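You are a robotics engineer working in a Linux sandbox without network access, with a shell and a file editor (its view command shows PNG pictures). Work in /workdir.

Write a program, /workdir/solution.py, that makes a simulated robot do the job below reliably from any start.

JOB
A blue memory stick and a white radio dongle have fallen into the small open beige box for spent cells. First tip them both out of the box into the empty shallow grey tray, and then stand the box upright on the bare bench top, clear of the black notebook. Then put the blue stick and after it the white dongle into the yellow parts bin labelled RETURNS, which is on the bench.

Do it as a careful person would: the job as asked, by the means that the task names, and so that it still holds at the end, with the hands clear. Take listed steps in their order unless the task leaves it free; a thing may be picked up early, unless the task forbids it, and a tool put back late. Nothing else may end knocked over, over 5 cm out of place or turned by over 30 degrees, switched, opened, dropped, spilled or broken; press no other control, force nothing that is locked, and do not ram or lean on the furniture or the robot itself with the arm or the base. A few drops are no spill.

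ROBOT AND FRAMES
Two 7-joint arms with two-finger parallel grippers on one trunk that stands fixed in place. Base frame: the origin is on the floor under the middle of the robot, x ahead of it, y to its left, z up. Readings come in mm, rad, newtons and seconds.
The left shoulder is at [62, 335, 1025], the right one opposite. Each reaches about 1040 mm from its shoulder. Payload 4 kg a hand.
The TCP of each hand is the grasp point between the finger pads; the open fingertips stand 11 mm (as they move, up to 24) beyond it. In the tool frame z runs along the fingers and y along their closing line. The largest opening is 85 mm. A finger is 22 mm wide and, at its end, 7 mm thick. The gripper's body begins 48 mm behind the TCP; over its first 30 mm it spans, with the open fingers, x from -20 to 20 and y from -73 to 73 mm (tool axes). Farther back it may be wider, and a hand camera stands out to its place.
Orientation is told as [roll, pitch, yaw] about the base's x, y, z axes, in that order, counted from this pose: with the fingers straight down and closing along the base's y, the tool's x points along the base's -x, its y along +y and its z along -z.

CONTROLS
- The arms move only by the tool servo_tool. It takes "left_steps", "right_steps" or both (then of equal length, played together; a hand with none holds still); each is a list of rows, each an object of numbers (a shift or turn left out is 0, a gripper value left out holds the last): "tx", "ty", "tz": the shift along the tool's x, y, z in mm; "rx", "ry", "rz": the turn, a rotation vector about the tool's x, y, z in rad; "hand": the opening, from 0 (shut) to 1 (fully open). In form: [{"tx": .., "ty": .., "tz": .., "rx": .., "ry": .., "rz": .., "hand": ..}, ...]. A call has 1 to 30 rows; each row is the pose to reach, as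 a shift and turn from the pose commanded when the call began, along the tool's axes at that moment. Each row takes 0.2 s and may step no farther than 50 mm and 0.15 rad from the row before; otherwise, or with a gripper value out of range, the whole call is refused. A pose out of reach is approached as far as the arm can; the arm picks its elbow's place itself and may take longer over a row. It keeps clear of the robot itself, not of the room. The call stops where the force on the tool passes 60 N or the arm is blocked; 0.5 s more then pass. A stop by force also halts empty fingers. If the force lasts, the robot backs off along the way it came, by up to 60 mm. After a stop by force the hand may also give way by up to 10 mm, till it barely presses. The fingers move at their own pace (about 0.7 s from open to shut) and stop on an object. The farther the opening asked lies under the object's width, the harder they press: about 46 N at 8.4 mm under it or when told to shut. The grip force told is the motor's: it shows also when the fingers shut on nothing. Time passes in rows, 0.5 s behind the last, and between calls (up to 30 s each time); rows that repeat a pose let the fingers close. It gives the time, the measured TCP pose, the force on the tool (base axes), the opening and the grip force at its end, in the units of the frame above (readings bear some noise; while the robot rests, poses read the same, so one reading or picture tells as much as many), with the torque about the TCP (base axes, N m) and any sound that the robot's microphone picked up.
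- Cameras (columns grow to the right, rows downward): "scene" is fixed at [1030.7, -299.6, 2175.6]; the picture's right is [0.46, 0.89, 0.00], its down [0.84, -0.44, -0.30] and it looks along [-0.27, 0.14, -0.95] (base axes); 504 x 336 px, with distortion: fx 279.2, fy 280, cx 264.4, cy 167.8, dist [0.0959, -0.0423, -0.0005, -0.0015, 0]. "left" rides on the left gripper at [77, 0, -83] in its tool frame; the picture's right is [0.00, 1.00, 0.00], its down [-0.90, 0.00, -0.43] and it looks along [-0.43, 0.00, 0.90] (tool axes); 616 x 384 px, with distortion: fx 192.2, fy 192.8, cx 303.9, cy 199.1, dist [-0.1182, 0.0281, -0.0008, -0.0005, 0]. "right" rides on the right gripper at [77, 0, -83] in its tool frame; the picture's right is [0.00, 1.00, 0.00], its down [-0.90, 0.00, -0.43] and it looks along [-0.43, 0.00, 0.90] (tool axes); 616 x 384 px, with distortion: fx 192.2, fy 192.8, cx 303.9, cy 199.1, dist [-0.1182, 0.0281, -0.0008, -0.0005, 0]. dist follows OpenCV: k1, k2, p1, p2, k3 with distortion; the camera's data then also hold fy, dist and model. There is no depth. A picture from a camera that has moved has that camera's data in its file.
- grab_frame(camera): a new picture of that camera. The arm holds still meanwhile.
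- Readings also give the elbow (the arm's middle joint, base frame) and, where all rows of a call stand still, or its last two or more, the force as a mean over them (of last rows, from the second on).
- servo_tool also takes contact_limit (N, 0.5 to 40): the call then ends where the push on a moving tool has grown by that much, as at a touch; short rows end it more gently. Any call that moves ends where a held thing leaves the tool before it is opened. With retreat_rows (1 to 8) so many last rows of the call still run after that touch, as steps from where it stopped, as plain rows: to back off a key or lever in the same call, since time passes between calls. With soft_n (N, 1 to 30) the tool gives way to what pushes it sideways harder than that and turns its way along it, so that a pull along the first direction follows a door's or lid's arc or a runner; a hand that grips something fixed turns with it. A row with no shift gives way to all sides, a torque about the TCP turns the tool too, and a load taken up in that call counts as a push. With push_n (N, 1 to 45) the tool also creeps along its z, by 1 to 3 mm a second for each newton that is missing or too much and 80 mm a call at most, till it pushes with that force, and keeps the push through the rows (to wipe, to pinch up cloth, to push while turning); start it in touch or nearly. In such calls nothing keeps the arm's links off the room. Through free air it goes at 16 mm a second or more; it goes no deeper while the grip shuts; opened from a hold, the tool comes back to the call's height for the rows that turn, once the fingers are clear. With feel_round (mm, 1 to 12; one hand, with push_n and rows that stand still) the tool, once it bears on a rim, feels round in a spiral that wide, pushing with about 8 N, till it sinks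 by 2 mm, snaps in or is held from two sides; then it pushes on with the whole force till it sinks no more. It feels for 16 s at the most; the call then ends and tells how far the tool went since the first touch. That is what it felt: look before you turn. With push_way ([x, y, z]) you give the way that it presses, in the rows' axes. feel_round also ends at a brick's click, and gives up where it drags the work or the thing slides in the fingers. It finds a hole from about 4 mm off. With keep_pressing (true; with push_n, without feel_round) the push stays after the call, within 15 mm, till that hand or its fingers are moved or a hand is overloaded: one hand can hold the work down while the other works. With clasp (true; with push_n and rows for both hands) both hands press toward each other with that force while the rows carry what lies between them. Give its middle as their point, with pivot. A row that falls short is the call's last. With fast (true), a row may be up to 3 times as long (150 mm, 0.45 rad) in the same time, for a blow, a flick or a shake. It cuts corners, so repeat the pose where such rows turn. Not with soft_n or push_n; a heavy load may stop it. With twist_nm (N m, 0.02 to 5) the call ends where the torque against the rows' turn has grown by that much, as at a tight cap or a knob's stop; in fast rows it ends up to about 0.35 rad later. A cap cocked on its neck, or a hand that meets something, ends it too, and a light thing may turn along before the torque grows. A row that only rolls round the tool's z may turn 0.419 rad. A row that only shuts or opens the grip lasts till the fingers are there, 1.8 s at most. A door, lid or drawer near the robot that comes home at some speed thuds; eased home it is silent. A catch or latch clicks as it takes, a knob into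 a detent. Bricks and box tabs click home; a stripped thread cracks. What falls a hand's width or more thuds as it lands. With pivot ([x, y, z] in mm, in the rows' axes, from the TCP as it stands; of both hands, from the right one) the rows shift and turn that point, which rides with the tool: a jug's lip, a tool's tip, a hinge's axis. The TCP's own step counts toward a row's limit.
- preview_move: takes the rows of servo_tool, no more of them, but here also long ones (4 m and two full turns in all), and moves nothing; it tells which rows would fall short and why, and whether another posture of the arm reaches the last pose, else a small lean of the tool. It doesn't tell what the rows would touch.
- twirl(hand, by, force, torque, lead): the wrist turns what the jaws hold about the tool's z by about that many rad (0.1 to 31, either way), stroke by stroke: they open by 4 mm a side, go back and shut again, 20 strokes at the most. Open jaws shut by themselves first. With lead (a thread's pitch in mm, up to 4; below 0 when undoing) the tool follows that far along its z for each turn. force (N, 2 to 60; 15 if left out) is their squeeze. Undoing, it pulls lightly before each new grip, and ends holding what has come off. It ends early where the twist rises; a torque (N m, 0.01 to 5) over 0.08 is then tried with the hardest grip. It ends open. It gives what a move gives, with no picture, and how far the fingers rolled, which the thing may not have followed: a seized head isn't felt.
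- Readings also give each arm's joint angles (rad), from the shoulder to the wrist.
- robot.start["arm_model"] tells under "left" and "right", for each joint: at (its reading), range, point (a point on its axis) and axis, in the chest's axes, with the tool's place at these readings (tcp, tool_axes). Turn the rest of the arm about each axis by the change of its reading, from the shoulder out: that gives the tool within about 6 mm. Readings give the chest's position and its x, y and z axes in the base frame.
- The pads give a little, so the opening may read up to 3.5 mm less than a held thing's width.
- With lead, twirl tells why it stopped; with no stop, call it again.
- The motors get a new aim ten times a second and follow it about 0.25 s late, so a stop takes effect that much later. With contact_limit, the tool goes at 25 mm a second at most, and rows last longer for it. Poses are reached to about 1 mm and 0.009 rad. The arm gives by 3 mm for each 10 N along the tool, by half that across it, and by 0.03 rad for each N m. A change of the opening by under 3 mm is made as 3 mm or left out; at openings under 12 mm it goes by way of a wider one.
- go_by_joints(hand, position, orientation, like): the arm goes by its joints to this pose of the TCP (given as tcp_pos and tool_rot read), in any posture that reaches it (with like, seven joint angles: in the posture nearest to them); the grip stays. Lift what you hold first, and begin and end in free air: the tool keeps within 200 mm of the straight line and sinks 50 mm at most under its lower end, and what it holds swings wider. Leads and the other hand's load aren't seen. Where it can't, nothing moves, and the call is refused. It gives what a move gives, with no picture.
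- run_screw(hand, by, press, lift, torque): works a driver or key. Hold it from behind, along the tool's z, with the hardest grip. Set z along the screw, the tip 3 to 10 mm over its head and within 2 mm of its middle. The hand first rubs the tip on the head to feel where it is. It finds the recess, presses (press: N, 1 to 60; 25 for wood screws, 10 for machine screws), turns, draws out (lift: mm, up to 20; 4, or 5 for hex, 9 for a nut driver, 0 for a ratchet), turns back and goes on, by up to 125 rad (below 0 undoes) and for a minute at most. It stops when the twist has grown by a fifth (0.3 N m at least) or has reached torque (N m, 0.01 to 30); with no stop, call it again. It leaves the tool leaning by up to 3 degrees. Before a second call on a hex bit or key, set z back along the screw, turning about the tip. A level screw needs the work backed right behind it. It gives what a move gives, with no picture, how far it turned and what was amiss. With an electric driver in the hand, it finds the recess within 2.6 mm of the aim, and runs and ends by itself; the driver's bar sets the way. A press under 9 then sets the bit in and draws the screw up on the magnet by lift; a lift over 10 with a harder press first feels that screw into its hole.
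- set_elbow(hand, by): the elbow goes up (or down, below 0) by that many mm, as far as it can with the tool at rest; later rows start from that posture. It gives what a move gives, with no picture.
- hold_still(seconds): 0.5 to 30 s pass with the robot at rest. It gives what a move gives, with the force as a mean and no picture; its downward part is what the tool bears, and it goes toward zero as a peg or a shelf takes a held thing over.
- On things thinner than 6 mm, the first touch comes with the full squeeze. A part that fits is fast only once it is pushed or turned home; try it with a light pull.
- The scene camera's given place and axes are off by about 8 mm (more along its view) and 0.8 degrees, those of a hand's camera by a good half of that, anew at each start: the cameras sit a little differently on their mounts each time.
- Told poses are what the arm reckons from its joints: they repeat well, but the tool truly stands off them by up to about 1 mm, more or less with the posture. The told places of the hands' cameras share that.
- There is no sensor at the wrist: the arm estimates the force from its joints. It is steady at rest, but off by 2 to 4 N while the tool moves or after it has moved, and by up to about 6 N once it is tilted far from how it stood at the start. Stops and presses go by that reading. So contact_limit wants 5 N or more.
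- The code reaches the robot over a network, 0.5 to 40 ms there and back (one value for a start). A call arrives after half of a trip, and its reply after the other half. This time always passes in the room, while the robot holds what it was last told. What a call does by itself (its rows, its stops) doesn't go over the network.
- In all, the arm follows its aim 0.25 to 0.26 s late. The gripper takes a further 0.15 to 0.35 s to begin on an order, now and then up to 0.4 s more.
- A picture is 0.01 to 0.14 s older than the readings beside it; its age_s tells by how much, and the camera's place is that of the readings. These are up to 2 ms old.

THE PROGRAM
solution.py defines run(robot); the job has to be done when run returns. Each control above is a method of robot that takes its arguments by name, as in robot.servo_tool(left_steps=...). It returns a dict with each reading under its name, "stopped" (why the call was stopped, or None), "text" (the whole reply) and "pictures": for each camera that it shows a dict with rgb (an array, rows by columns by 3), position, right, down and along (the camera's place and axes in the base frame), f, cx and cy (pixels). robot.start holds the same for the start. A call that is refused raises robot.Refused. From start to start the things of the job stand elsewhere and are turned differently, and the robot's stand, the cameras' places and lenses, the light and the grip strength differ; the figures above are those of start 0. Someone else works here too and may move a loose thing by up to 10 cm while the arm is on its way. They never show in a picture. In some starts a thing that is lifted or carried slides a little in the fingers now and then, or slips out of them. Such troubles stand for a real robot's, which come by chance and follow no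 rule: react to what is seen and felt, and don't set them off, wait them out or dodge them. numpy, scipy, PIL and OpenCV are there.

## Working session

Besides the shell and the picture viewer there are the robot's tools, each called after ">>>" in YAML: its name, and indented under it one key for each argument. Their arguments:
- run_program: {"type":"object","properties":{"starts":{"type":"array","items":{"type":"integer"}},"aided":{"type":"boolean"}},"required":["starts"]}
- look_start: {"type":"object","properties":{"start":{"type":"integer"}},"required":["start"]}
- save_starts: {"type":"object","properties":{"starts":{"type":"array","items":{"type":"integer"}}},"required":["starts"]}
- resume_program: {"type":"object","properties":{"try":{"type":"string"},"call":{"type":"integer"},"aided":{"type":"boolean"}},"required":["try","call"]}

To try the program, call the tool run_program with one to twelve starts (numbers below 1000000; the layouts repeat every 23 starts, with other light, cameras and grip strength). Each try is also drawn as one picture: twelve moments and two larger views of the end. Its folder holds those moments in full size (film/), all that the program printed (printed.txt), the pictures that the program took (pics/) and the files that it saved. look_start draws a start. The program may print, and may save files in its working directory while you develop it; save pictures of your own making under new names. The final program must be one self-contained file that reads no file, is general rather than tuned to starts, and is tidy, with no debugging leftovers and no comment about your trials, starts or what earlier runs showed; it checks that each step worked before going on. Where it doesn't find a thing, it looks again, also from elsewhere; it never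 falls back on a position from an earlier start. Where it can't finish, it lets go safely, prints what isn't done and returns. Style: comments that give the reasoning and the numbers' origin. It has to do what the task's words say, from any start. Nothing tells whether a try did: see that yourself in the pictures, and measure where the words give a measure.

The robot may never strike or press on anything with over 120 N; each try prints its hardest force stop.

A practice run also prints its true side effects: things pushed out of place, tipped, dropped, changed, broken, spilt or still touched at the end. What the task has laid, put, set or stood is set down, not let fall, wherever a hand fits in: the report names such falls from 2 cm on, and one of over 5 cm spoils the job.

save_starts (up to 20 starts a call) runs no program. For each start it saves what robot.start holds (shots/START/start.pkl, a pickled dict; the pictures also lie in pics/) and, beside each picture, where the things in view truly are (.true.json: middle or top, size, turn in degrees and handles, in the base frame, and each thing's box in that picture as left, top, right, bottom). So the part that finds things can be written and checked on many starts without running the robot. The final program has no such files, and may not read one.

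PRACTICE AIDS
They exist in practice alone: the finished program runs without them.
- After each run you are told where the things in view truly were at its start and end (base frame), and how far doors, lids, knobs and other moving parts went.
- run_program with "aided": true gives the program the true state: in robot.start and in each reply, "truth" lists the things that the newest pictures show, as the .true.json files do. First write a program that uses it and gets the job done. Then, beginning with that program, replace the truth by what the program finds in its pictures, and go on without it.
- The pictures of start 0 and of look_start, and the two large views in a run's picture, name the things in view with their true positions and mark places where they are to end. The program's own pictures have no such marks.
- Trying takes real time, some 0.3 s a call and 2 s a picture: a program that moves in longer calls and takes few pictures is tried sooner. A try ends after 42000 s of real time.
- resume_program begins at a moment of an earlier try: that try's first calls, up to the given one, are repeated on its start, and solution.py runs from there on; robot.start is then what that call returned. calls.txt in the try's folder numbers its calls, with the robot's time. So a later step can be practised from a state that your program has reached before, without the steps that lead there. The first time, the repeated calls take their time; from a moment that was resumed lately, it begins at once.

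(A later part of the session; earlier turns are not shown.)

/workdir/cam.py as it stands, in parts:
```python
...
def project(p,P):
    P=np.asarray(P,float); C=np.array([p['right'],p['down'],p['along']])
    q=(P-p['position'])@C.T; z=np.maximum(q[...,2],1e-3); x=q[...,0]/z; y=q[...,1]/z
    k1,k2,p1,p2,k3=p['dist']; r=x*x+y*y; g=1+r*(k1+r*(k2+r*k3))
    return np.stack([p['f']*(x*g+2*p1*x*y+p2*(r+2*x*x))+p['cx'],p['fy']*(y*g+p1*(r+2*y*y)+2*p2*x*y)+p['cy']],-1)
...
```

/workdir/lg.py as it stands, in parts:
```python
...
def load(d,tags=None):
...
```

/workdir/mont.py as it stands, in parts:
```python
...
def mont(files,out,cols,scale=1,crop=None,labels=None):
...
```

```bash
cd /workdir && cat src/d_plan.py src/aided.py src/z_spy.py && cat lg.py cam.py mont.py
```

```text
# ---------------------------------------------------------------------------------------------
# Choosing a pinch on the stick or the dongle
# ---------------------------------------------------------------------------------------------
def solid(pose, size):
    """An obstacle: a block round the origin of `pose`."""
    return inverse(pose), np.asarray(size) / 2


def pinches(name, pose, ground, blocks):
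    """Pinches from above as (merit, room, tool pose, opening, width), the best first. `room` is
    the least gap that the fingers keep while they come down and while they shut."""
    size = BODY[name]
    up = int(np.argmax(np.abs(pose[2, :3])))
    found = []
    for across in {0, 1, 2} - {up}:
        along = 3 - up - across
        heading = np.degrees(np.arctan2(pose[1, across], pose[0, across])) - 90
        flat = level(*pose[:3, 3], heading)
        width = np.ptp(apply(inverse(flat) @ pose, corners(size))[:, 1])
        axis = apply(inverse(flat) @ pose, np.eye(3)[along])
        slope = axis[2] / axis[0]
        # A pinch across a slanting axis meets only edges; one from end to end meets the plug.
        flaw = 8 * abs(pose[2, across]) + (1.5 if across == 0 else 0)
        for opening in width + np.array([4.0, 6.0, 9.0, 13.0]):
            reach = (opening - width) / 2 + FINGER[1]
            sweep = np.vstack([skin((FINGER[0], reach, 0), (0, side * (width + reach) / 2, z), 2.4)
                               for side in (-1, 1) for z in (0, 7, 14)])
            for offset in np.arange(-1, 1.01, 0.125) * (size[along] / 2 + 1):
                inward = np.clip(offset, 4 - size[along] / 2, size[along] / 2 - 4)
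                top = pose[2, 3] + slope * inward + size[up] / 2
                for tips in {max(ground + 1.8, top - depth) for depth in (12.0, 7.0, 5.0)}:
                    place = flat @ shift(offset, 0, tips - pose[2, 3])
                    room = min((opening - width) / 2, clearances([place], sweep, blocks)[0])
                    merit = (min(room, 2.0) * 2 + min(room, 5.0) + 0.6 * min(top - tips, 7.0)
                             - 0.008 * offset ** 2 - 0.03 * abs(offset) - flaw)
                    grasp = place @ shift(z=tip_length(width)) @ DOWN
                    found.append((merit, room, grasp, opening, width))
    return sorted(found, key=lambda pinch: -pinch[0])

NAMES={'box':'spent cell box','tray':'flashed board tray','bin':'parts bin','stick':'memory stick','dongle':'radio dongle','notebook':'notebook'}
def true(n):
    t=SPY.T[NAMES[n]]
    if n in BODY:
        hgt=t['foot_top_z'][1]-t['foot_top_z'][0]
        return level(*t['centre'],t['yaw']+90)@turn('x',90 if hgt>16 and abs(t['tilt']-90)<3 else 0)
    return level(*t['centre'][:2],t['foot_top_z'][0],t['yaw']+(90 if n in('bin','notebook') else 0))
def run(robot):
    A=Arms(robot)
    def look(c,tag): SPY.tag=tag; robot.grab_frame(camera=c); SPY.tag=''
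    def blocks(skip=()):
        b=[block(level(600,0,810),(2000,3000,100))]
        for n,s in (('bin',BIN),('box',BOX),('tray',TRAY),('notebook',NOTEBOOK)):
            if n not in skip: b.append(block(true(n),s))
        return b
    def go(h,goal,load=None,skip=(),then=(),must=True):
        pts=hand_points(A.opening(h))
        if load is not None: pts=np.vstack([pts,load])
        rows=A.route(h,goal,pts,blocks(skip),then)
        if rows is None:
            if must: raise Trouble('no route %s %s'%(h,goal[:3,3]))
            return False
        s=A.follow(h,rows)
        if s: print('STOP',SPY.n,s); raise Trouble('stop')
        return True
    def park(h): go(h,tool((430,470*SIDE[h],1140),45*SIDE[h] if 0 else 60*SIDE[h]))
    try:
        for h in ('right','left'):
            s=SIDE[h]
            if h=='right': park('left')
            y0=200 if h=='left' else -120
            for (x,y,z,yaw,pitch) in ((500,0,1130,0,-5),(520,110,1110,90,0),(440,20,1120,180,20),(500,-120,1110,255,0)):
                if go(h,tool((x,y0+s*y,z),s*yaw,pitch),must=False): look(h,'survey')
                else: dbg('no survey',h,yaw)
            if h=='right': park(h)
        look('scene','survey')
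        h='left'
        for k in range(4):
            b=true('box'); g=b@shift(-14,0,38)@turn('y',-50)@DOWN
            go(h,b@tool((10,0,150),0,0)); look(h,'box')
            if apart(b,true('box'))[0]>2: print('box moved',SPY.n); continue
            go(h,shift(z=25)@g@shift(z=-55)); look(h,'boxpre')
            if apart(b,true('box'))[0]>2: print('box moved',SPY.n); continue
            break
        A.straight(h,g,10); w=A.grip(h,50); look(h,'held')
        def inhand(): 
            look(h,'held'); t=SPY.T[NAMES['box']]; r=apply(inverse(A.pose(h)),t['centre']); dbg('inhand',r,t['tilt'],A.opening(h)); return r
        r0=inhand(); held=inverse(g)@b
        def upd():
            r=inhand()
            if np.linalg.norm(r-r0)>4: print('slid',SPY.n,np.round(r-r0),SPY.T[NAMES['box']]['tilt'],round(np.degrees(np.arccos((A.pose(h)@held)[2,2]))))
            return shift(*(r-r0))@held
        def fol(rows,**k):
            s=A.follow(h,rows,**k)
            if s: print('STOP',SPY.n,s); look(h,'lost'); look('scene','lost'); raise Trouble('stop')
        fol(line(A.pose(h),shift(z=35)@g,12)); H=upd()
        def pourpose(t,d,rho,th,hh,H,back=32):
            M=turn('z',d)@turn('y',th)@turn('z',rho)
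            lip=np.array([42,-np.sign(rho)*32,60])
            low=apply(M,corners(BOX-[4,4,0],(0,0,30))-lip)[:,2].min()
            return t@shift(z=hh-low)@turn('z',-yaw_of(t))@turn('z',d)@shift(-back)@turn('z',-d)@M@shift(*-lip)@inverse(H)
        look('scene','pour'); t=true('tray'); load=apply(H,skin(BOX,(0,0,30),15)); pts=np.vstack([hand_points(70),load])
        C=[]
        for d in range(50,231,10):
            for rho in (-38,38):
                P=[pourpose(t,d,rho,th,hh,H) for th,hh in ((75,45),(90,20),(110,18),(128,18))]
                cl=clearances(P,pts,[block(true('bin'),BIN)]).min()
                az=np.degrees(np.arctan2(-P[-1][1,2],-P[-1][0,2]))%360
                if cl>15: C.append((abs(wrap(d-yaw_of(t),180))+max(0,abs(az-115)-45)+max(0,40-cl),d,rho,P))
        for c,d,rho,P in sorted(C,key=lambda c:c[0]):
            if go(h,P[0],load,('box',),chain(P),False): break
        else: raise Trouble('no pour')
        dbg('pour',d,rho,c); H=upd(); look('scene','pour')
        if apart(t,true('tray'))[0]>2: print('tray moved',SPY.n)
        t=true('tray')
        fol(chain([A.pose(h)]+[pourpose(t,d,rho,th,hh,H) for th,hh in ((80,30),(90,20))],10,3)); H=upd()
        fol(chain([A.pose(h)]+[pourpose(t,d,rho,th,18,H) for th in range(92,129,4)],5,1.5)); H=upd()
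        fol(chain([A.pose(h),pourpose(t,d,rho,128,25,H,42),pourpose(t,d,rho,122,55,H,45),pourpose(t,d,rho,80,70,H)],6,5)); H=upd()
        nb=true('notebook'); s=level(nb[0,3]+10,nb[1,3]+170,910,15)
        load=apply(H,skin(BOX,(0,0,30),15))
        go(h,shift(z=25)@s@inverse(H),load,('box',)); H=upd()
        A.straight(h,shift(z=6)@s@inverse(H),8); st=A.straight(h,shift(z=-8)@s@inverse(H),1.5,contact_limit=7); dbg('down',st,(A.pose(h)@H)[:3,3]); look(h,'held')
        A.grip(h,85); A.straight(h,shift(z=25)@A.pose(h)@shift(z=-55),12); look(h,'boxpre')
        go(h,true('box')@tool((10,0,150),0,0)); look(h,'box'); park(h)
        h='right'
        for n in ('stick','dongle'):
            A.grip(h,85); look('scene','')
            t=true('tray'); c=t[:3,3]; az=np.degrees(np.arctan2(c[1]+335,c[0]-62))
            for yaw in (az-25,az-90,az+60,az+180):
                V=[within_reach(h,level(*c,yaw)@tool((x,y,z),0,-5)) for x,y,z in ((30,-40,80),(30,40,80),(-5,0,70))]
                if clearances(V,hand_points(85),blocks()).min()>12 and go(h,V[0],then=chain(V),must=False): break
            for v in V: go(h,v); look(h,'items')
            o='dongle' if n=='stick' else 'stick'
            for m in (n,o):
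                q=SPY.T.get(NAMES[m])
                if q and n=='stick': print(m,np.round(apply(inverse(level(*c,d)),q['centre'])),round(wrap(q['yaw']+90-d,180)),q['tilt'],q['foot_top_z'])
            t=true('tray'); it=true(n); bl=walls(t,TRAY,TRAY_WALL)
            if n=='stick' and NAMES[o] in SPY.T: bl.append(solid(true(o),BODY[o]))
            sc,room,G,op,wd=pinches(n,it,914,bl)[0]; dbg('grasp',n,sc,room,op,wd)
            A.grip(h,op)
            for G2 in sorted([G,G@turn('z',180)],key=lambda g:abs(A.wound_yaws(h,g)[0]-A.wound_yaw_now(h))):
                if clearances([G2],hand_points(op),[block(true('bin'),BIN)])[0]>8 and go(h,shift(z=35)@G2,then=[G2],must=False): break
            else: raise Trouble('no grasp')
            look(h,'hover')
            if apart(it,true(n))[0]>2: print(n,'moved',SPY.n); raise Trouble('moved')
            A.straight(h,shift(z=16)@G2,10); st=A.straight(h,G2,2.5,contact_limit=7); dbg('at',st,A.pose(h)[:3,3],G2[:3,3]); w=A.grip(h,0); look(h,'itemheld')
            r0=apply(inverse(A.pose(h)),true(n)[:3,3]); dbg('w',w,r0)
            def chk():
                look(h,'itemheld'); r=apply(inverse(A.pose(h)),true(n)[:3,3]); dbg('inhand',r,A.opening(h))
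                if np.linalg.norm(r-r0)>4: print(n,'slid',SPY.n,np.round(r-r0))
            fol(line(A.pose(h),shift(z=35)@G2,10)); chk()
            held=inverse(G2)@it; load=apply(held,skin((64,19,9))); pts=np.vstack([hand_points(w+8),load]); pts=pts[pts[:,2]>-135]
            B=true('bin'); bl=bin_walls(B)
            if n=='dongle': bl.append(block(true('stick')@shift(z=-5),(64,19,10)))
            P=[B@tool((x,y,BIN_FLOOR+27),yaw,p) for x in range(-60,61,30) for y in range(-30,31,6) for yaw in (50,65,115,130,230,245,295,310) for p in (8,14)]
            cl=np.concatenate([clearances(P[k:k+100],pts,bl) for k in range(0,len(P),100)])
            for k in np.argsort(-cl)[:30]:
                if go(h,shift(z=135)@P[k],load,then=[P[k]],must=False): break
            else: raise Trouble('no place')
            dbg('place',cl[k],six_of(inverse(B)@P[k]@DOWN)); chk()
            if apart(B,true('bin'))[0]>2: print('bin moved',SPY.n); raise Trouble('moved')
            fol(line(A.pose(h),shift(z=10)@P[k],15)); chk()
            st=A.straight(h,shift(z=-10)@P[k],1.5,contact_limit=7); dbg('down',st,A.pose(h)[:3,3])
            A.grip(h,w+8); A.straight(h,shift(z=135)@P[k],15); look(h,'placed')
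            A.grip(h,85); go(h,within_reach(h,B@tool((0,0,215),swing_and_yaw(A.pose(h))[1]-yaw_of(B))@shift(-40))); look(h,'bin')
    except Trouble as e:
        print('TROUBLE',SPY.n,e); look('scene','end'); look('left','end'); look('right','end')


# ======================= development only =======================
import pickle as _pk, time as _time, traceback as _tb
class Spy:
    def __init__(s,r):
        s.r=r; s.start=r.start; s.Refused=r.Refused; s.log=[]; s.T={}; s.state={}; s.tag=''; s.n=0; s.note(r.start,'start',{})
    def note(s,rep,name,k):
        s.seen={t['name']:t for t in rep.get('truth',[])}; s.T.update(s.seen)
        if 'time_s' in rep: s.state={a:b for a,b in rep.items() if a not in('pictures','truth','text','arm_model')}
        if name!='preview_move':
            s.log.append(dict(n=getattr(s,'n',0),name=name,tag=s.tag,state=s.state,seen=s.seen,truth=dict(s.T),stopped=rep.get('stopped'),text=rep.get('text'),opts={a:b for a,b in k.items() if 'steps' not in a},
              pics={c:{a:b for a,b in p.items() if a!='rgb'} for c,p in rep['pictures'].items()}))
        elif 'fall short' in rep['text']: s.log.append(dict(n=s.n,name=name,tag=s.tag,text=rep['text'],pics={}))
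    def __getattr__(s,name):
        f=getattr(s.r,name)
        def g(**k):
            s.n+=1; rep=f(**k); s.note(rep,name,k); return rep
        return g
_run=run
def run(robot):
    global SPY
    SPY=Spy(robot); t0=_time.process_time()
    try: _run(SPY)
    finally:
        _pk.dump(SPY.log,open('log.pkl','wb')); open('notes.txt','w').write('\n'.join(NOTES)+f'\ncpu {_time.process_time()-t0:.0f}\n')
NOTES=[]
def dbg(*a):
    if 'SPY' in globals(): NOTES.append(f"[{SPY.n}] "+' '.join(str(np.round(x,2).tolist()) if isinstance(x,(np.ndarray,float,np.floating)) else str(x) for x in a))
import pickle,glob,sys,re,cv2,numpy as np
def load(d,tags=None):
    L=pickle.load(open(d+'/log.pkl','rb')); F=[f for f in sorted(glob.glob(d+'/pics/*.png')) if '/000_' not in f]; k=0
    for e in L:
        for c,p in e['pics'].items():
            if e['name']=='start': f=f'{d}/pics/000_{c}.png'
            else: f=F[k]; k+=1; assert c in f.split('/')[-1],(f,c)
            p['file']=f; p['cam']=c
            if tags is None or e['tag'] in tags: p['rgb']=cv2.imread(f)[...,::-1].copy()
    return L
if __name__=='__main__':
    for d in sys.argv[1:]:
        print('==',d)
        for e in pickle.load(open(d+'/log.pkl','rb')):
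            x=[l for l in e['text'].split('\n') if not l.startswith(('time_s','left_','right_','chest','taken')) and 'joints allow' not in l]
            if x: print(e['n'],e['name'],re.sub(r'row [\d, ]{8,}','rows ',' | '.join(x))[:260])
        print(open(d+'/notes.txt').read())
import numpy as np, cv2
def project(p,P):
    P=np.asarray(P,float); C=np.array([p['right'],p['down'],p['along']])
    q=(P-p['position'])@C.T; z=np.maximum(q[...,2],1e-3); x=q[...,0]/z; y=q[...,1]/z
    k1,k2,p1,p2,k3=p['dist']; r=x*x+y*y; g=1+r*(k1+r*(k2+r*k3))
    return np.stack([p['f']*(x*g+2*p1*x*y+p2*(r+2*x*x))+p['cx'],p['fy']*(y*g+p1*(r+2*y*y)+2*p2*x*y)+p['cy']],-1)
def plane(p,o,a,b,na,nb,s):
    A,B=np.meshgrid(np.arange(na)*s,np.arange(nb)*s)
    uv=project(p,np.array(o)+A[...,None]*np.array(a)+B[...,None]*np.array(b)).astype(np.float32)
    return cv2.remap(p['rgb'],uv[...,0],uv[...,1],cv2.INTER_CUBIC)
import cv2,sys,numpy as np
def mont(files,out,cols,scale=1,crop=None,labels=None):
    ims=[]
    for i,f in enumerate(files):
        im=cv2.imread(f) if isinstance(f,str) else f.copy()
        if crop: im=im[crop[1]:crop[3],crop[0]:crop[2]]
        im=cv2.resize(im,None,fx=scale,fy=scale,interpolation=cv2.INTER_CUBIC if scale>1 else cv2.INTER_AREA)
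        if labels: cv2.putText(im,str(labels[i]),(4,16),0,0.55,(0,255,255),1,cv2.LINE_AA)
        ims.append(im)
    h=max(i.shape[0] for i in ims);w=max(i.shape[1] for i in ims)
    rows=(len(ims)+cols-1)//cols
    M=np.zeros((rows*h,cols*w,3),np.uint8)
    for i,im in enumerate(ims): M[i//cols*h:i//cols*h+im.shape[0],i%cols*w:i%cols*w+im.shape[1]]=im
    cv2.imwrite(out,M)
```

```bash
cd /workdir && python3 -c "
import lg, mont
L=lg.load('runs/010_start23',tags=['survey'])
F=[p['file'] for e in L if e['tag']=='survey' for p in e['pics'].values()]
print(F)
mont.mont(F,'m1.png',3)
import pickle
s=pickle.load(open('shots/0/start.pkl','rb'))
print(s['arm_model']); print(s['pictures']['left'].keys()); print(s['text'][:3000])
"
```

```text
['runs/010_start23/pics/005_right.png', 'runs/010_start23/pics/009_right.png', 'runs/010_start23/pics/012_right.png', 'runs/010_start23/pics/016_right.png', 'runs/010_start23/pics/022_left.png', 'runs/010_start23/pics/026_left.png', 'runs/010_start23/pics/029_left.png', 'runs/010_start23/pics/033_left.png', 'runs/010_start23/pics/034_scene.png']
{'left': {'at': [0.44646, 0.03962, -0.05637, 1.14912, 0.00087, 1.95267, 2.63946], 'range': [[-3.05433, 3.05433], [-2.19911, 2.19911], [-3.05433, 3.05433], [0.03491, 2.53073], [-3.05433, 3.05433], [-2.04204, 2.04204], [-3.05433, 3.05433]], 'point': [[60.0, 330.0, -128.4], [62.3, 334.8, 0.0], [72.6, 337.0, 210.2], [77.0, 327.8, 420.4], [243.5, 229.2, 498.2], [329.6, 181.8, 537.7], [329.4, 181.4, 370.2]], 'axis': [[0.0, 0.0, -1.0], [0.4317, 0.902, 0.0], [0.0357, -0.0171, 0.9992], [0.4818, 0.8763, -0.0022], [0.8135, -0.4463, 0.3729], [0.4815, 0.8765, -0.0014], [-0.0004, -0.0014, -1.0]], 'slides': [False, False, False, False, False, False, False], 'tcp': [329.4, 181.2, 228.2], 'tool_axes': [[-1.0, 0.0003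, 0.0004], [0.0003, 1.0, -0.0014], [-0.0004, -0.0014, -1.0]]}, 'right': {'at': [0.52674, 0.12497, -0.06912, 1.14703, 0.00489, 1.87256, 2.54347], 'range': [[-3.05433, 3.05433], [-2.19911, 2.19911], [-3.05433, 3.05433], [0.03491, 2.53073], [-3.05433, 3.05433], [-2.04204, 2.04204], [-3.05433, 3.05433]], 'point': [[60.0, -330.0, -128.4], [62.7, -334.6, 0.0], [88.6, -327.0, 208.7], [107.7, -308.5, 417.5], [269.3, -192.0, 479.0], [353.2, -135.3, 510.2], [352.4, -134.9, 342.7]], 'axis': [[0.0, 0.0, 1.0], [-0.5027, 0.8645, 0.0], [-0.1078, -0.0627, -0.9922], [-0.5607, 0.828, 0.0086], [-0.7927, -0.5337, -0.2946], [-0.5595, 0.8288, 0.0039], [0.0044, -0.0017, 1.0]], 'slides': [False, False, False, False, False, False, False], 'tcp': [351.7, -134.6, 200.7], 'tool_axes': [[-1.0, 0.0044, 0.0044], [0.0044, 1.0, 0.0017], [-0.0044, 0.0017, -1.0]]}}
dict_keys(['position', 'right', 'down', 'along', 'f', 'cx', 'cy', 'fy', 'dist', 'model', 'age_s', 'rgb'])
time_s: 0.0
left_tcp_pos: [329.4, 181.3, 1253.1]
left_tool_rot: [-0.002, 0.0, 0.0]
left_force: [0.0, 0.0, 0.0]
left_torque: [0.0, 0.0, 0.0]
left_grip_width: 85.1
left_grasp_force: 0.0
left_joint angles: [0.447, 0.04, -0.056, 1.148, 0.002, 1.953, 2.639]
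left_elbow: [77.0, 328.1, 1445.0]
right_tcp_pos: [351.6, -134.5, 1225.5]
right_tool_rot: [0.002, 0.005, -0.005]
right_force: [0.0, 0.0, 0.0]
right_torque: [0.0, 0.0, 0.0]
right_grip_width: 85.1
right_grasp_force: 0.0
right_joint angles: [0.527, 0.126, -0.07, 1.147, 0.005, 1.873, 2.543]
right_elbow: [108.0, -309.0, 1442.0]
chest position: [-0.1, 0.2, 1024.7]
chest axes: [[1.0, -0.0002, 0.0], [0.0002, 1.0, 0.0], [0.0, 0.0, 1.0]]
```

View /workdir/m1.png

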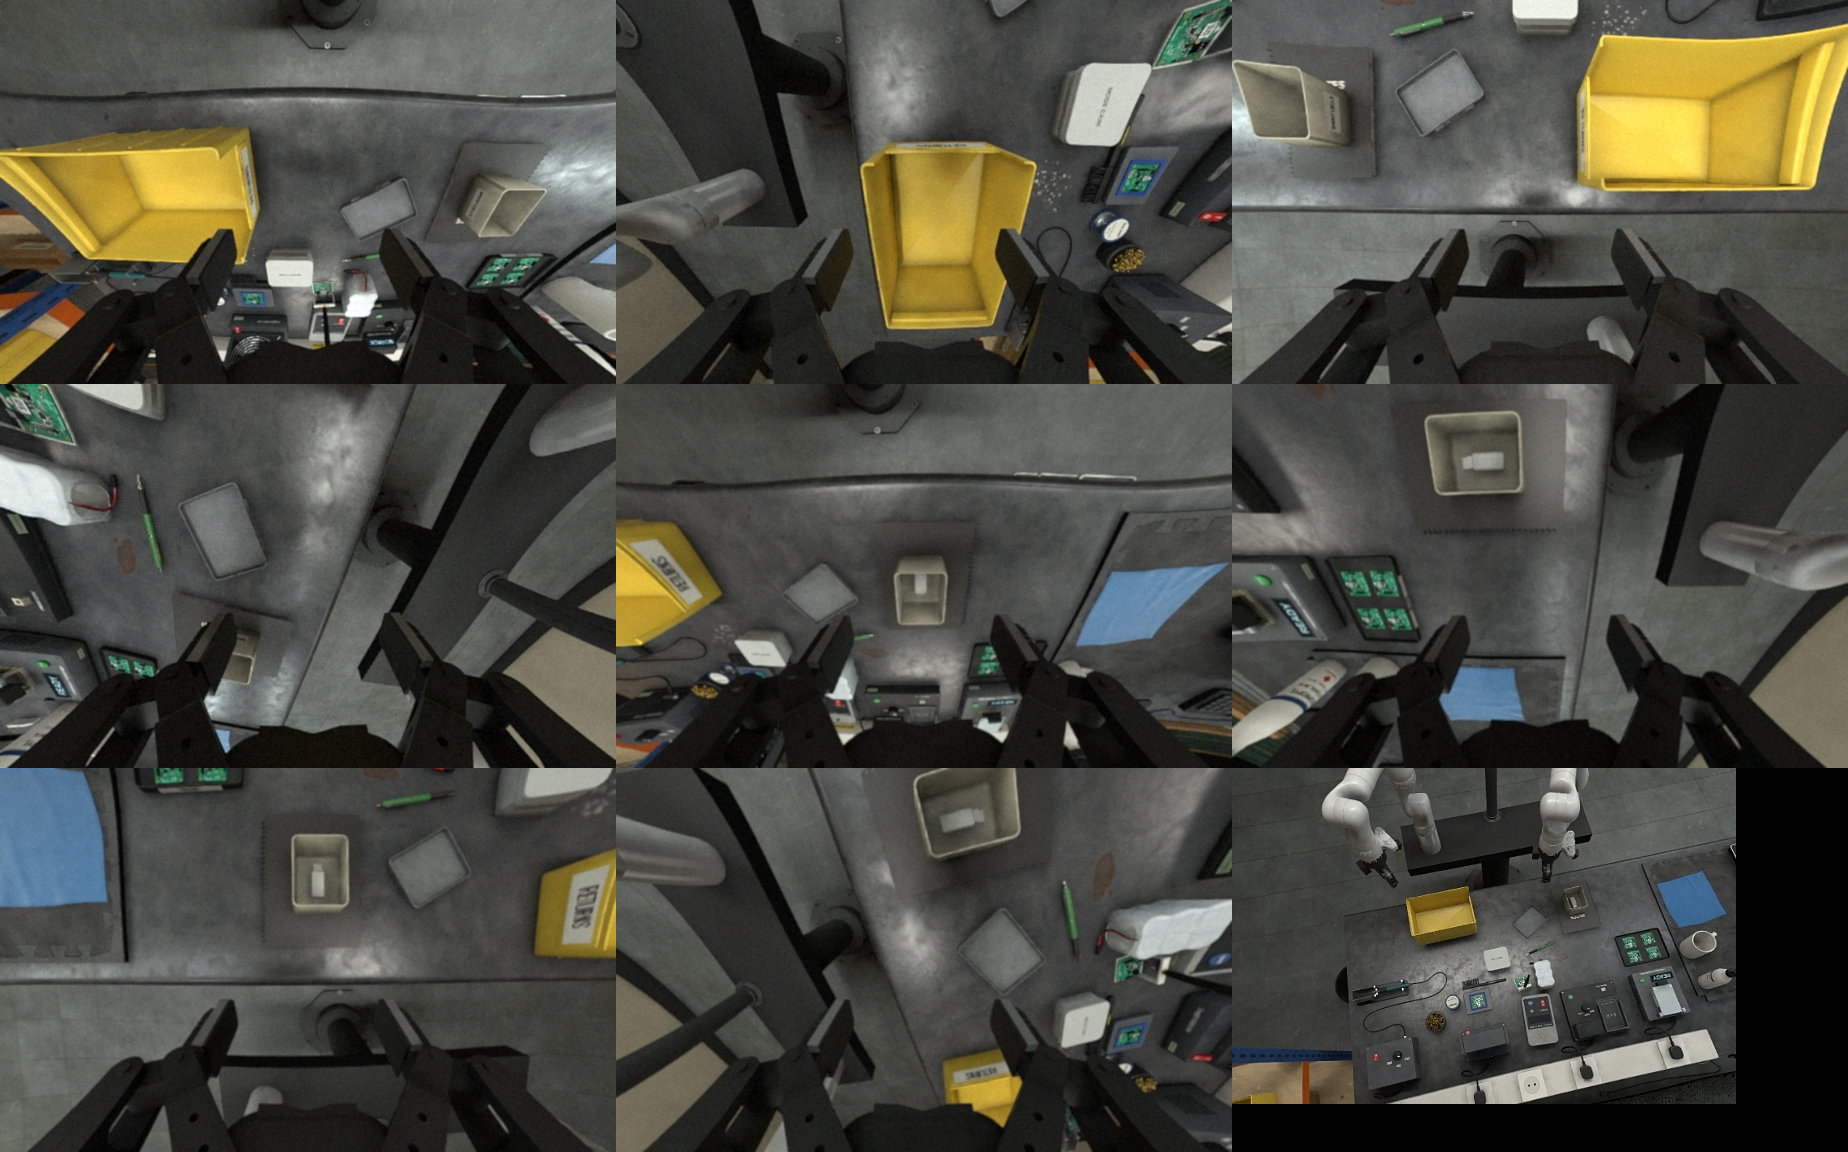

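```bash
cd /workdir && cat > /tmp/v.py <<'E'
import lg, mont, cam, numpy as np, glob, cv2
ims=[];lab=[]
for d in sorted(glob.glob('runs/010_*'))+['runs/009_start13','runs/009_start18']:
    L=lg.load(d,tags=['items'])
    E=[e for e in L if e['tag']=='items'][:3]
    for e in E[:2]:
        p=e['pics']['right']; c=e['truth']['flashed board tray']['centre']
        u,v=cam.project(p,c).astype(int)
        im=cv2.copyMakeBorder(p['rgb'],100,100,100,100,0)[v+10:v+190,u+10:u+190,::-1]
        ims.append(im); lab.append(d[-2:])
mont.mont(ims,'m1.png',6,scale=1.8,labels=lab)
E
PYTHONPATH=. python3 /tmp/v.py; python3 lg.py runs/010_start26 runs/010_start27 runs/010_start33 | cut -c1-240 | head -70
```

```text
== runs/010_start26
44 preview_move left hand would fall short: rows (row 28: joint 4 at its end (1 is at the shoulder); short by 8.0 mm and 0.157 rad; no clear posture reaches the last pose from here; it does with the tool turned by [0.052, 0.122, 0.227] rad 
45 preview_move left hand would fall short: rows (row 28: joint 4 at its end (1 is at the shoulder); short by 9.0 mm and 0.209 rad; no clear posture reaches the last pose from here; it does with the tool turned by [0.052, 0.122, 0.227] rad 
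46 preview_move left hand would fall short: rows (row 28: joint 4 at its end (1 is at the shoulder); short by 9.0 mm and 0.192 rad; no clear posture reaches the last pose from here; it does with the tool turned by [0.052, 0.122, 0.227] rad 
47 preview_move left hand would fall short: rows (row 27: the arm would meet the robot's body; short by 6.0 mm and 0.07 rad; no clear posture reaches the last pose from here; it does with the tool turned by [0.052, 0.122, 0.227] rad about t
63 servo_tool left hand out of reach, approached as far as the arm can: row 8 (row 8: joint 4 at its end (1 is at the shoulder); short by 3.0 mm and 0.0 rad)
71 preview_move left hand would fall short: rows (row 23: joint 6, 7 at its end (1 is at the shoulder); short by 5.0 mm and 0.157 rad; another posture of the arm reaches the last pose)
72 preview_move left hand would fall short: rows (row 23: joint 6, 7 at its end (1 is at the shoulder); short by 5.0 mm and 0.227 rad; another posture of the arm reaches the last pose)
73 preview_move left hand would fall short: rows (row 22: joint 6, 7 at its end (1 is at the shoulder); short by 6.0 mm and 0.244 rad; another posture of the arm reaches the last pose)
74 preview_move left hand would fall short: rows (row 20: joint 6, 7 at its end (1 is at the shoulder); short by 3.0 mm and 0.07 rad; another posture of the arm reaches the last pose)
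[40] inhand [-4.99, 0.2, 19.18] 0 69.9
[42] inhand [-4.65, 0.17, 18.98] 0 69.9
[50] pour 200 38 15.43
[51] inhand [-5.46, -0.33, 19.39] 75 69.9
[54] inhand [-4.65, -0.44, 19.04] 90 69.9
[56] inhand [-5.05, -1.0, 19.12] 128 69.9
[58] inhand [-5.46, -0.46, 19.48] 80 69.9
[61] inhand [-4.52, -0.25, 19.65] 0 69.9
[63] down None [502.11, 379.1, 910.08]
cpu 2

== runs/010_start27
43 preview_move left hand would fall short: row 29, 30 (row 29: joint 6, 7 at its end (1 is at the shoulder); short by 5.0 mm and 0.07 rad; another posture of the arm reaches the last pose)
44 preview_move left hand would fall short: row 29, 30 (row 29: joint 6, 7 at its end (1 is at the shoulder); short by 5.0 mm and 0.07 rad; another posture of the arm reaches the last pose)
52 servo_tool left hand out of reach, approached as far as the arm can: row 19 (row 19: joint 6, 7 at its end (1 is at the shoulder); short by 4.0 mm and 0.035 rad)
54 servo_tool left hand out of reach, approached as far as the arm can: row 1 (row 1: joint 6, 7 at its end (1 is at the shoulder); short by 2.0 mm and 0.052 rad)
56 preview_move left hand would fall short: rows (row 4: joint 6, 7 at its end (1 is at the shoulder); short by 15.0 mm and 0.087 rad; another posture of the arm reaches the last pose)
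57 preview_move left hand would fall short: rows (row 7: joint 6, 7 at its end (1 is at the shoulder); short by 19.0 mm and 0.105 rad; another posture of the arm reaches the last pose)
58 preview_move left hand would fall short: rows (row 18: joint 3, 7 at its end (1 is at the shoulder); short by 19.0 mm and 0.105 rad; another posture of the arm reaches the last pose)
59 preview_move left hand would fall short: rows (row 22: joint 3, 7 at its end (1 is at the shoulder); short by 11.0 mm and 0.052 rad; another posture of the arm reaches the last pose)
[39] inhand [-4.89, 0.49, 17.82] 0 70.0
[41] inhand [-4.9, 0.99, 18.43] 0 70.0
[47] pour 80 -38 26.57
[48] inhand [-5.91, 0.08, 18.34] 75 70.0
[51] inhand [-6.18, -0.25, 17.77] 90 70.0
[53] inhand [-5.21, -0.56, 17.63] 113 70.0
[55] inhand [-4.83, -0.75, 18.06] 114 70.0
cpu 1

== runs/010_start33
30 preview_move left hand would fall short: rows (row 13: joint 1, 7 at its end (1 is at the shoulder); short by 6.0 mm and 0.087 rad; another posture of the arm reaches the last pose)
31 preview_move left hand would fall short: rows (row 13: joint 1, 7 at its end (1 is at the shoulder); short by 7.0 mm and 0.087 rad; another posture of the arm reaches the last pose)
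32 preview_move left hand would fall short: rows (row 1: joint 1 at its end (1 is at the shoulder); short by 16.0 mm and 0.0 rad; another posture of the arm reaches the last pose)
33 preview_move left hand would fall short: rows (row 1: joint 1 at its end (1 is at the shoulder); short by 18.0 mm and 0.017 rad; another posture of the arm reaches the last pose)

cpu 1
Traceback (most recent call last):
  File "/tmp/v.py", line 1, in <module>
    import lg, mont, cam, numpy as np, glob, cv2
  File "/workdir/lg.py", line 1, in <module>
    import pickle,glob,sys,re,cv2,numpy as np
ModuleNotFoundError: No module named 'cv2'
```

View /workdir/m1.png

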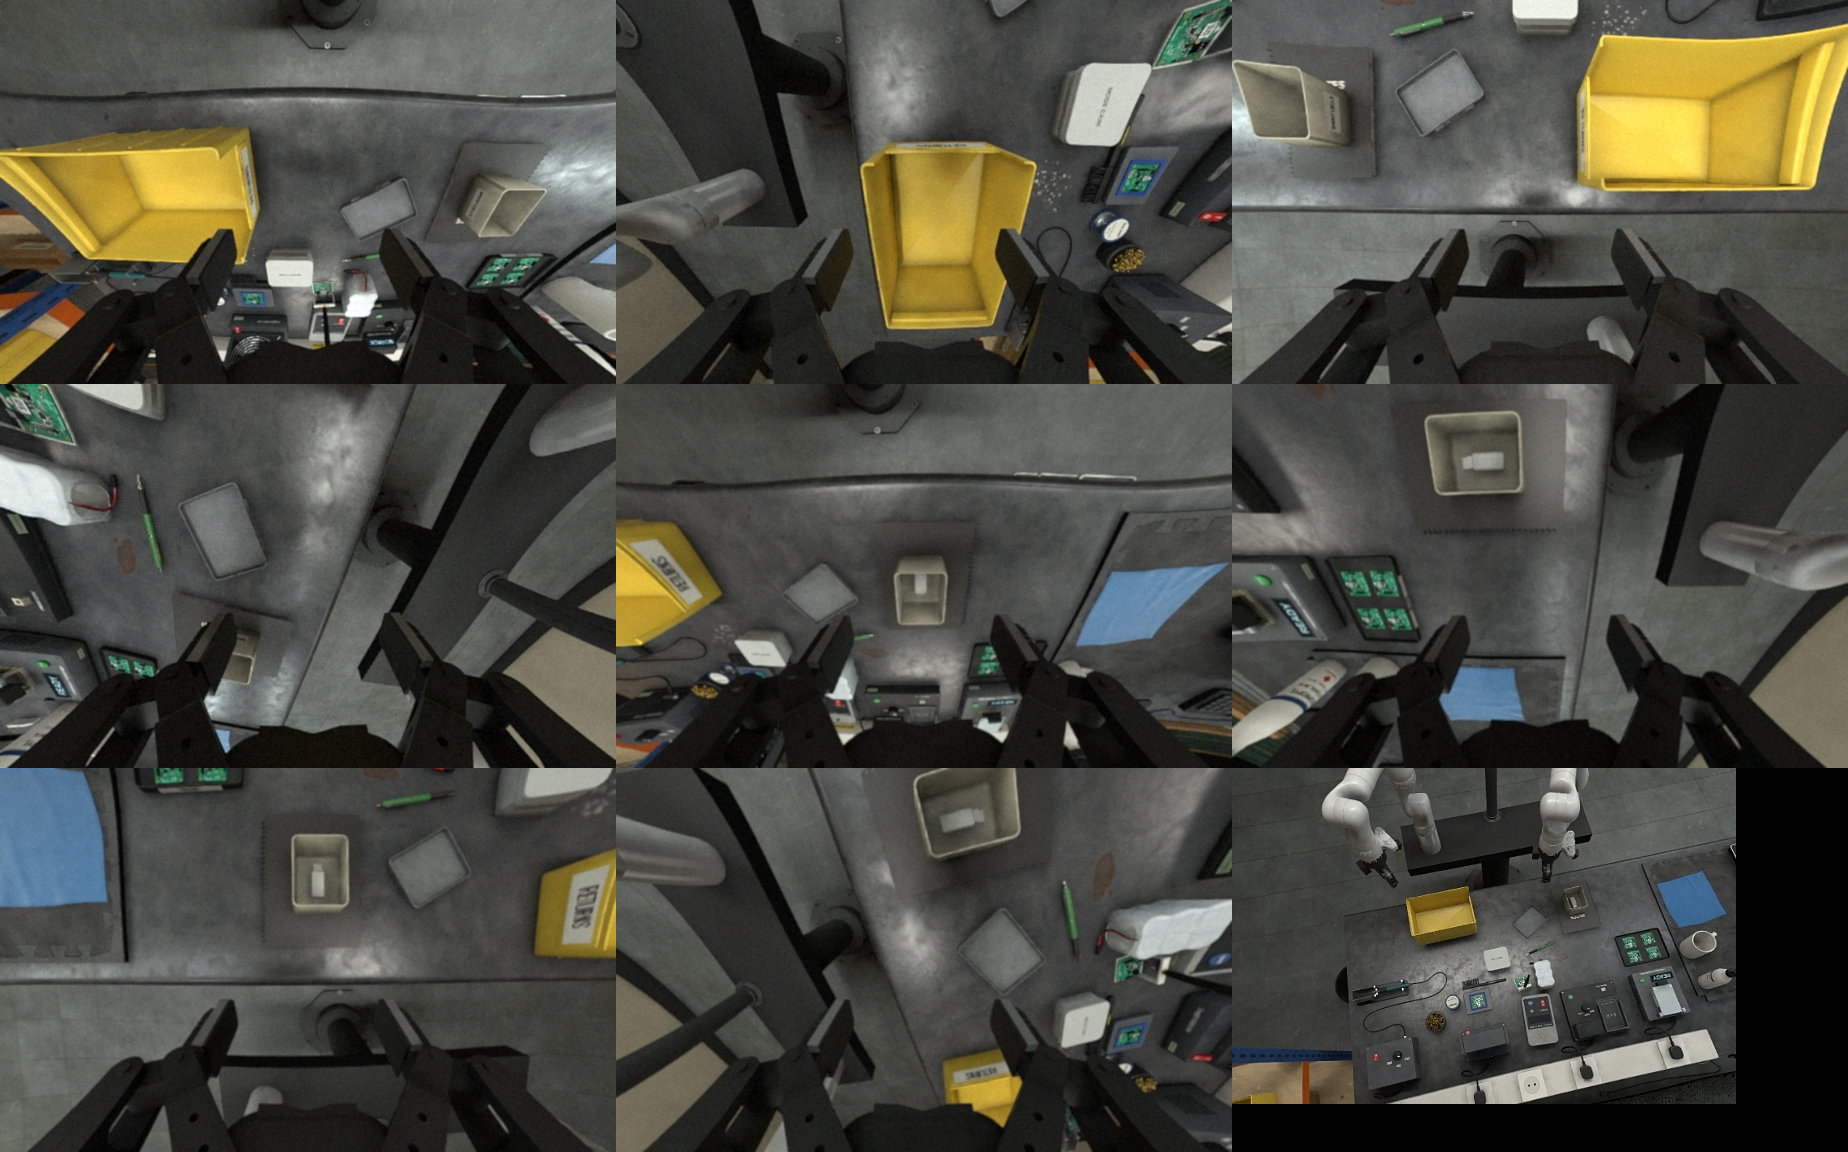

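```bash
cd /workdir && python3 - < /tmp/v.py && echo ok
```

```text
ok
```

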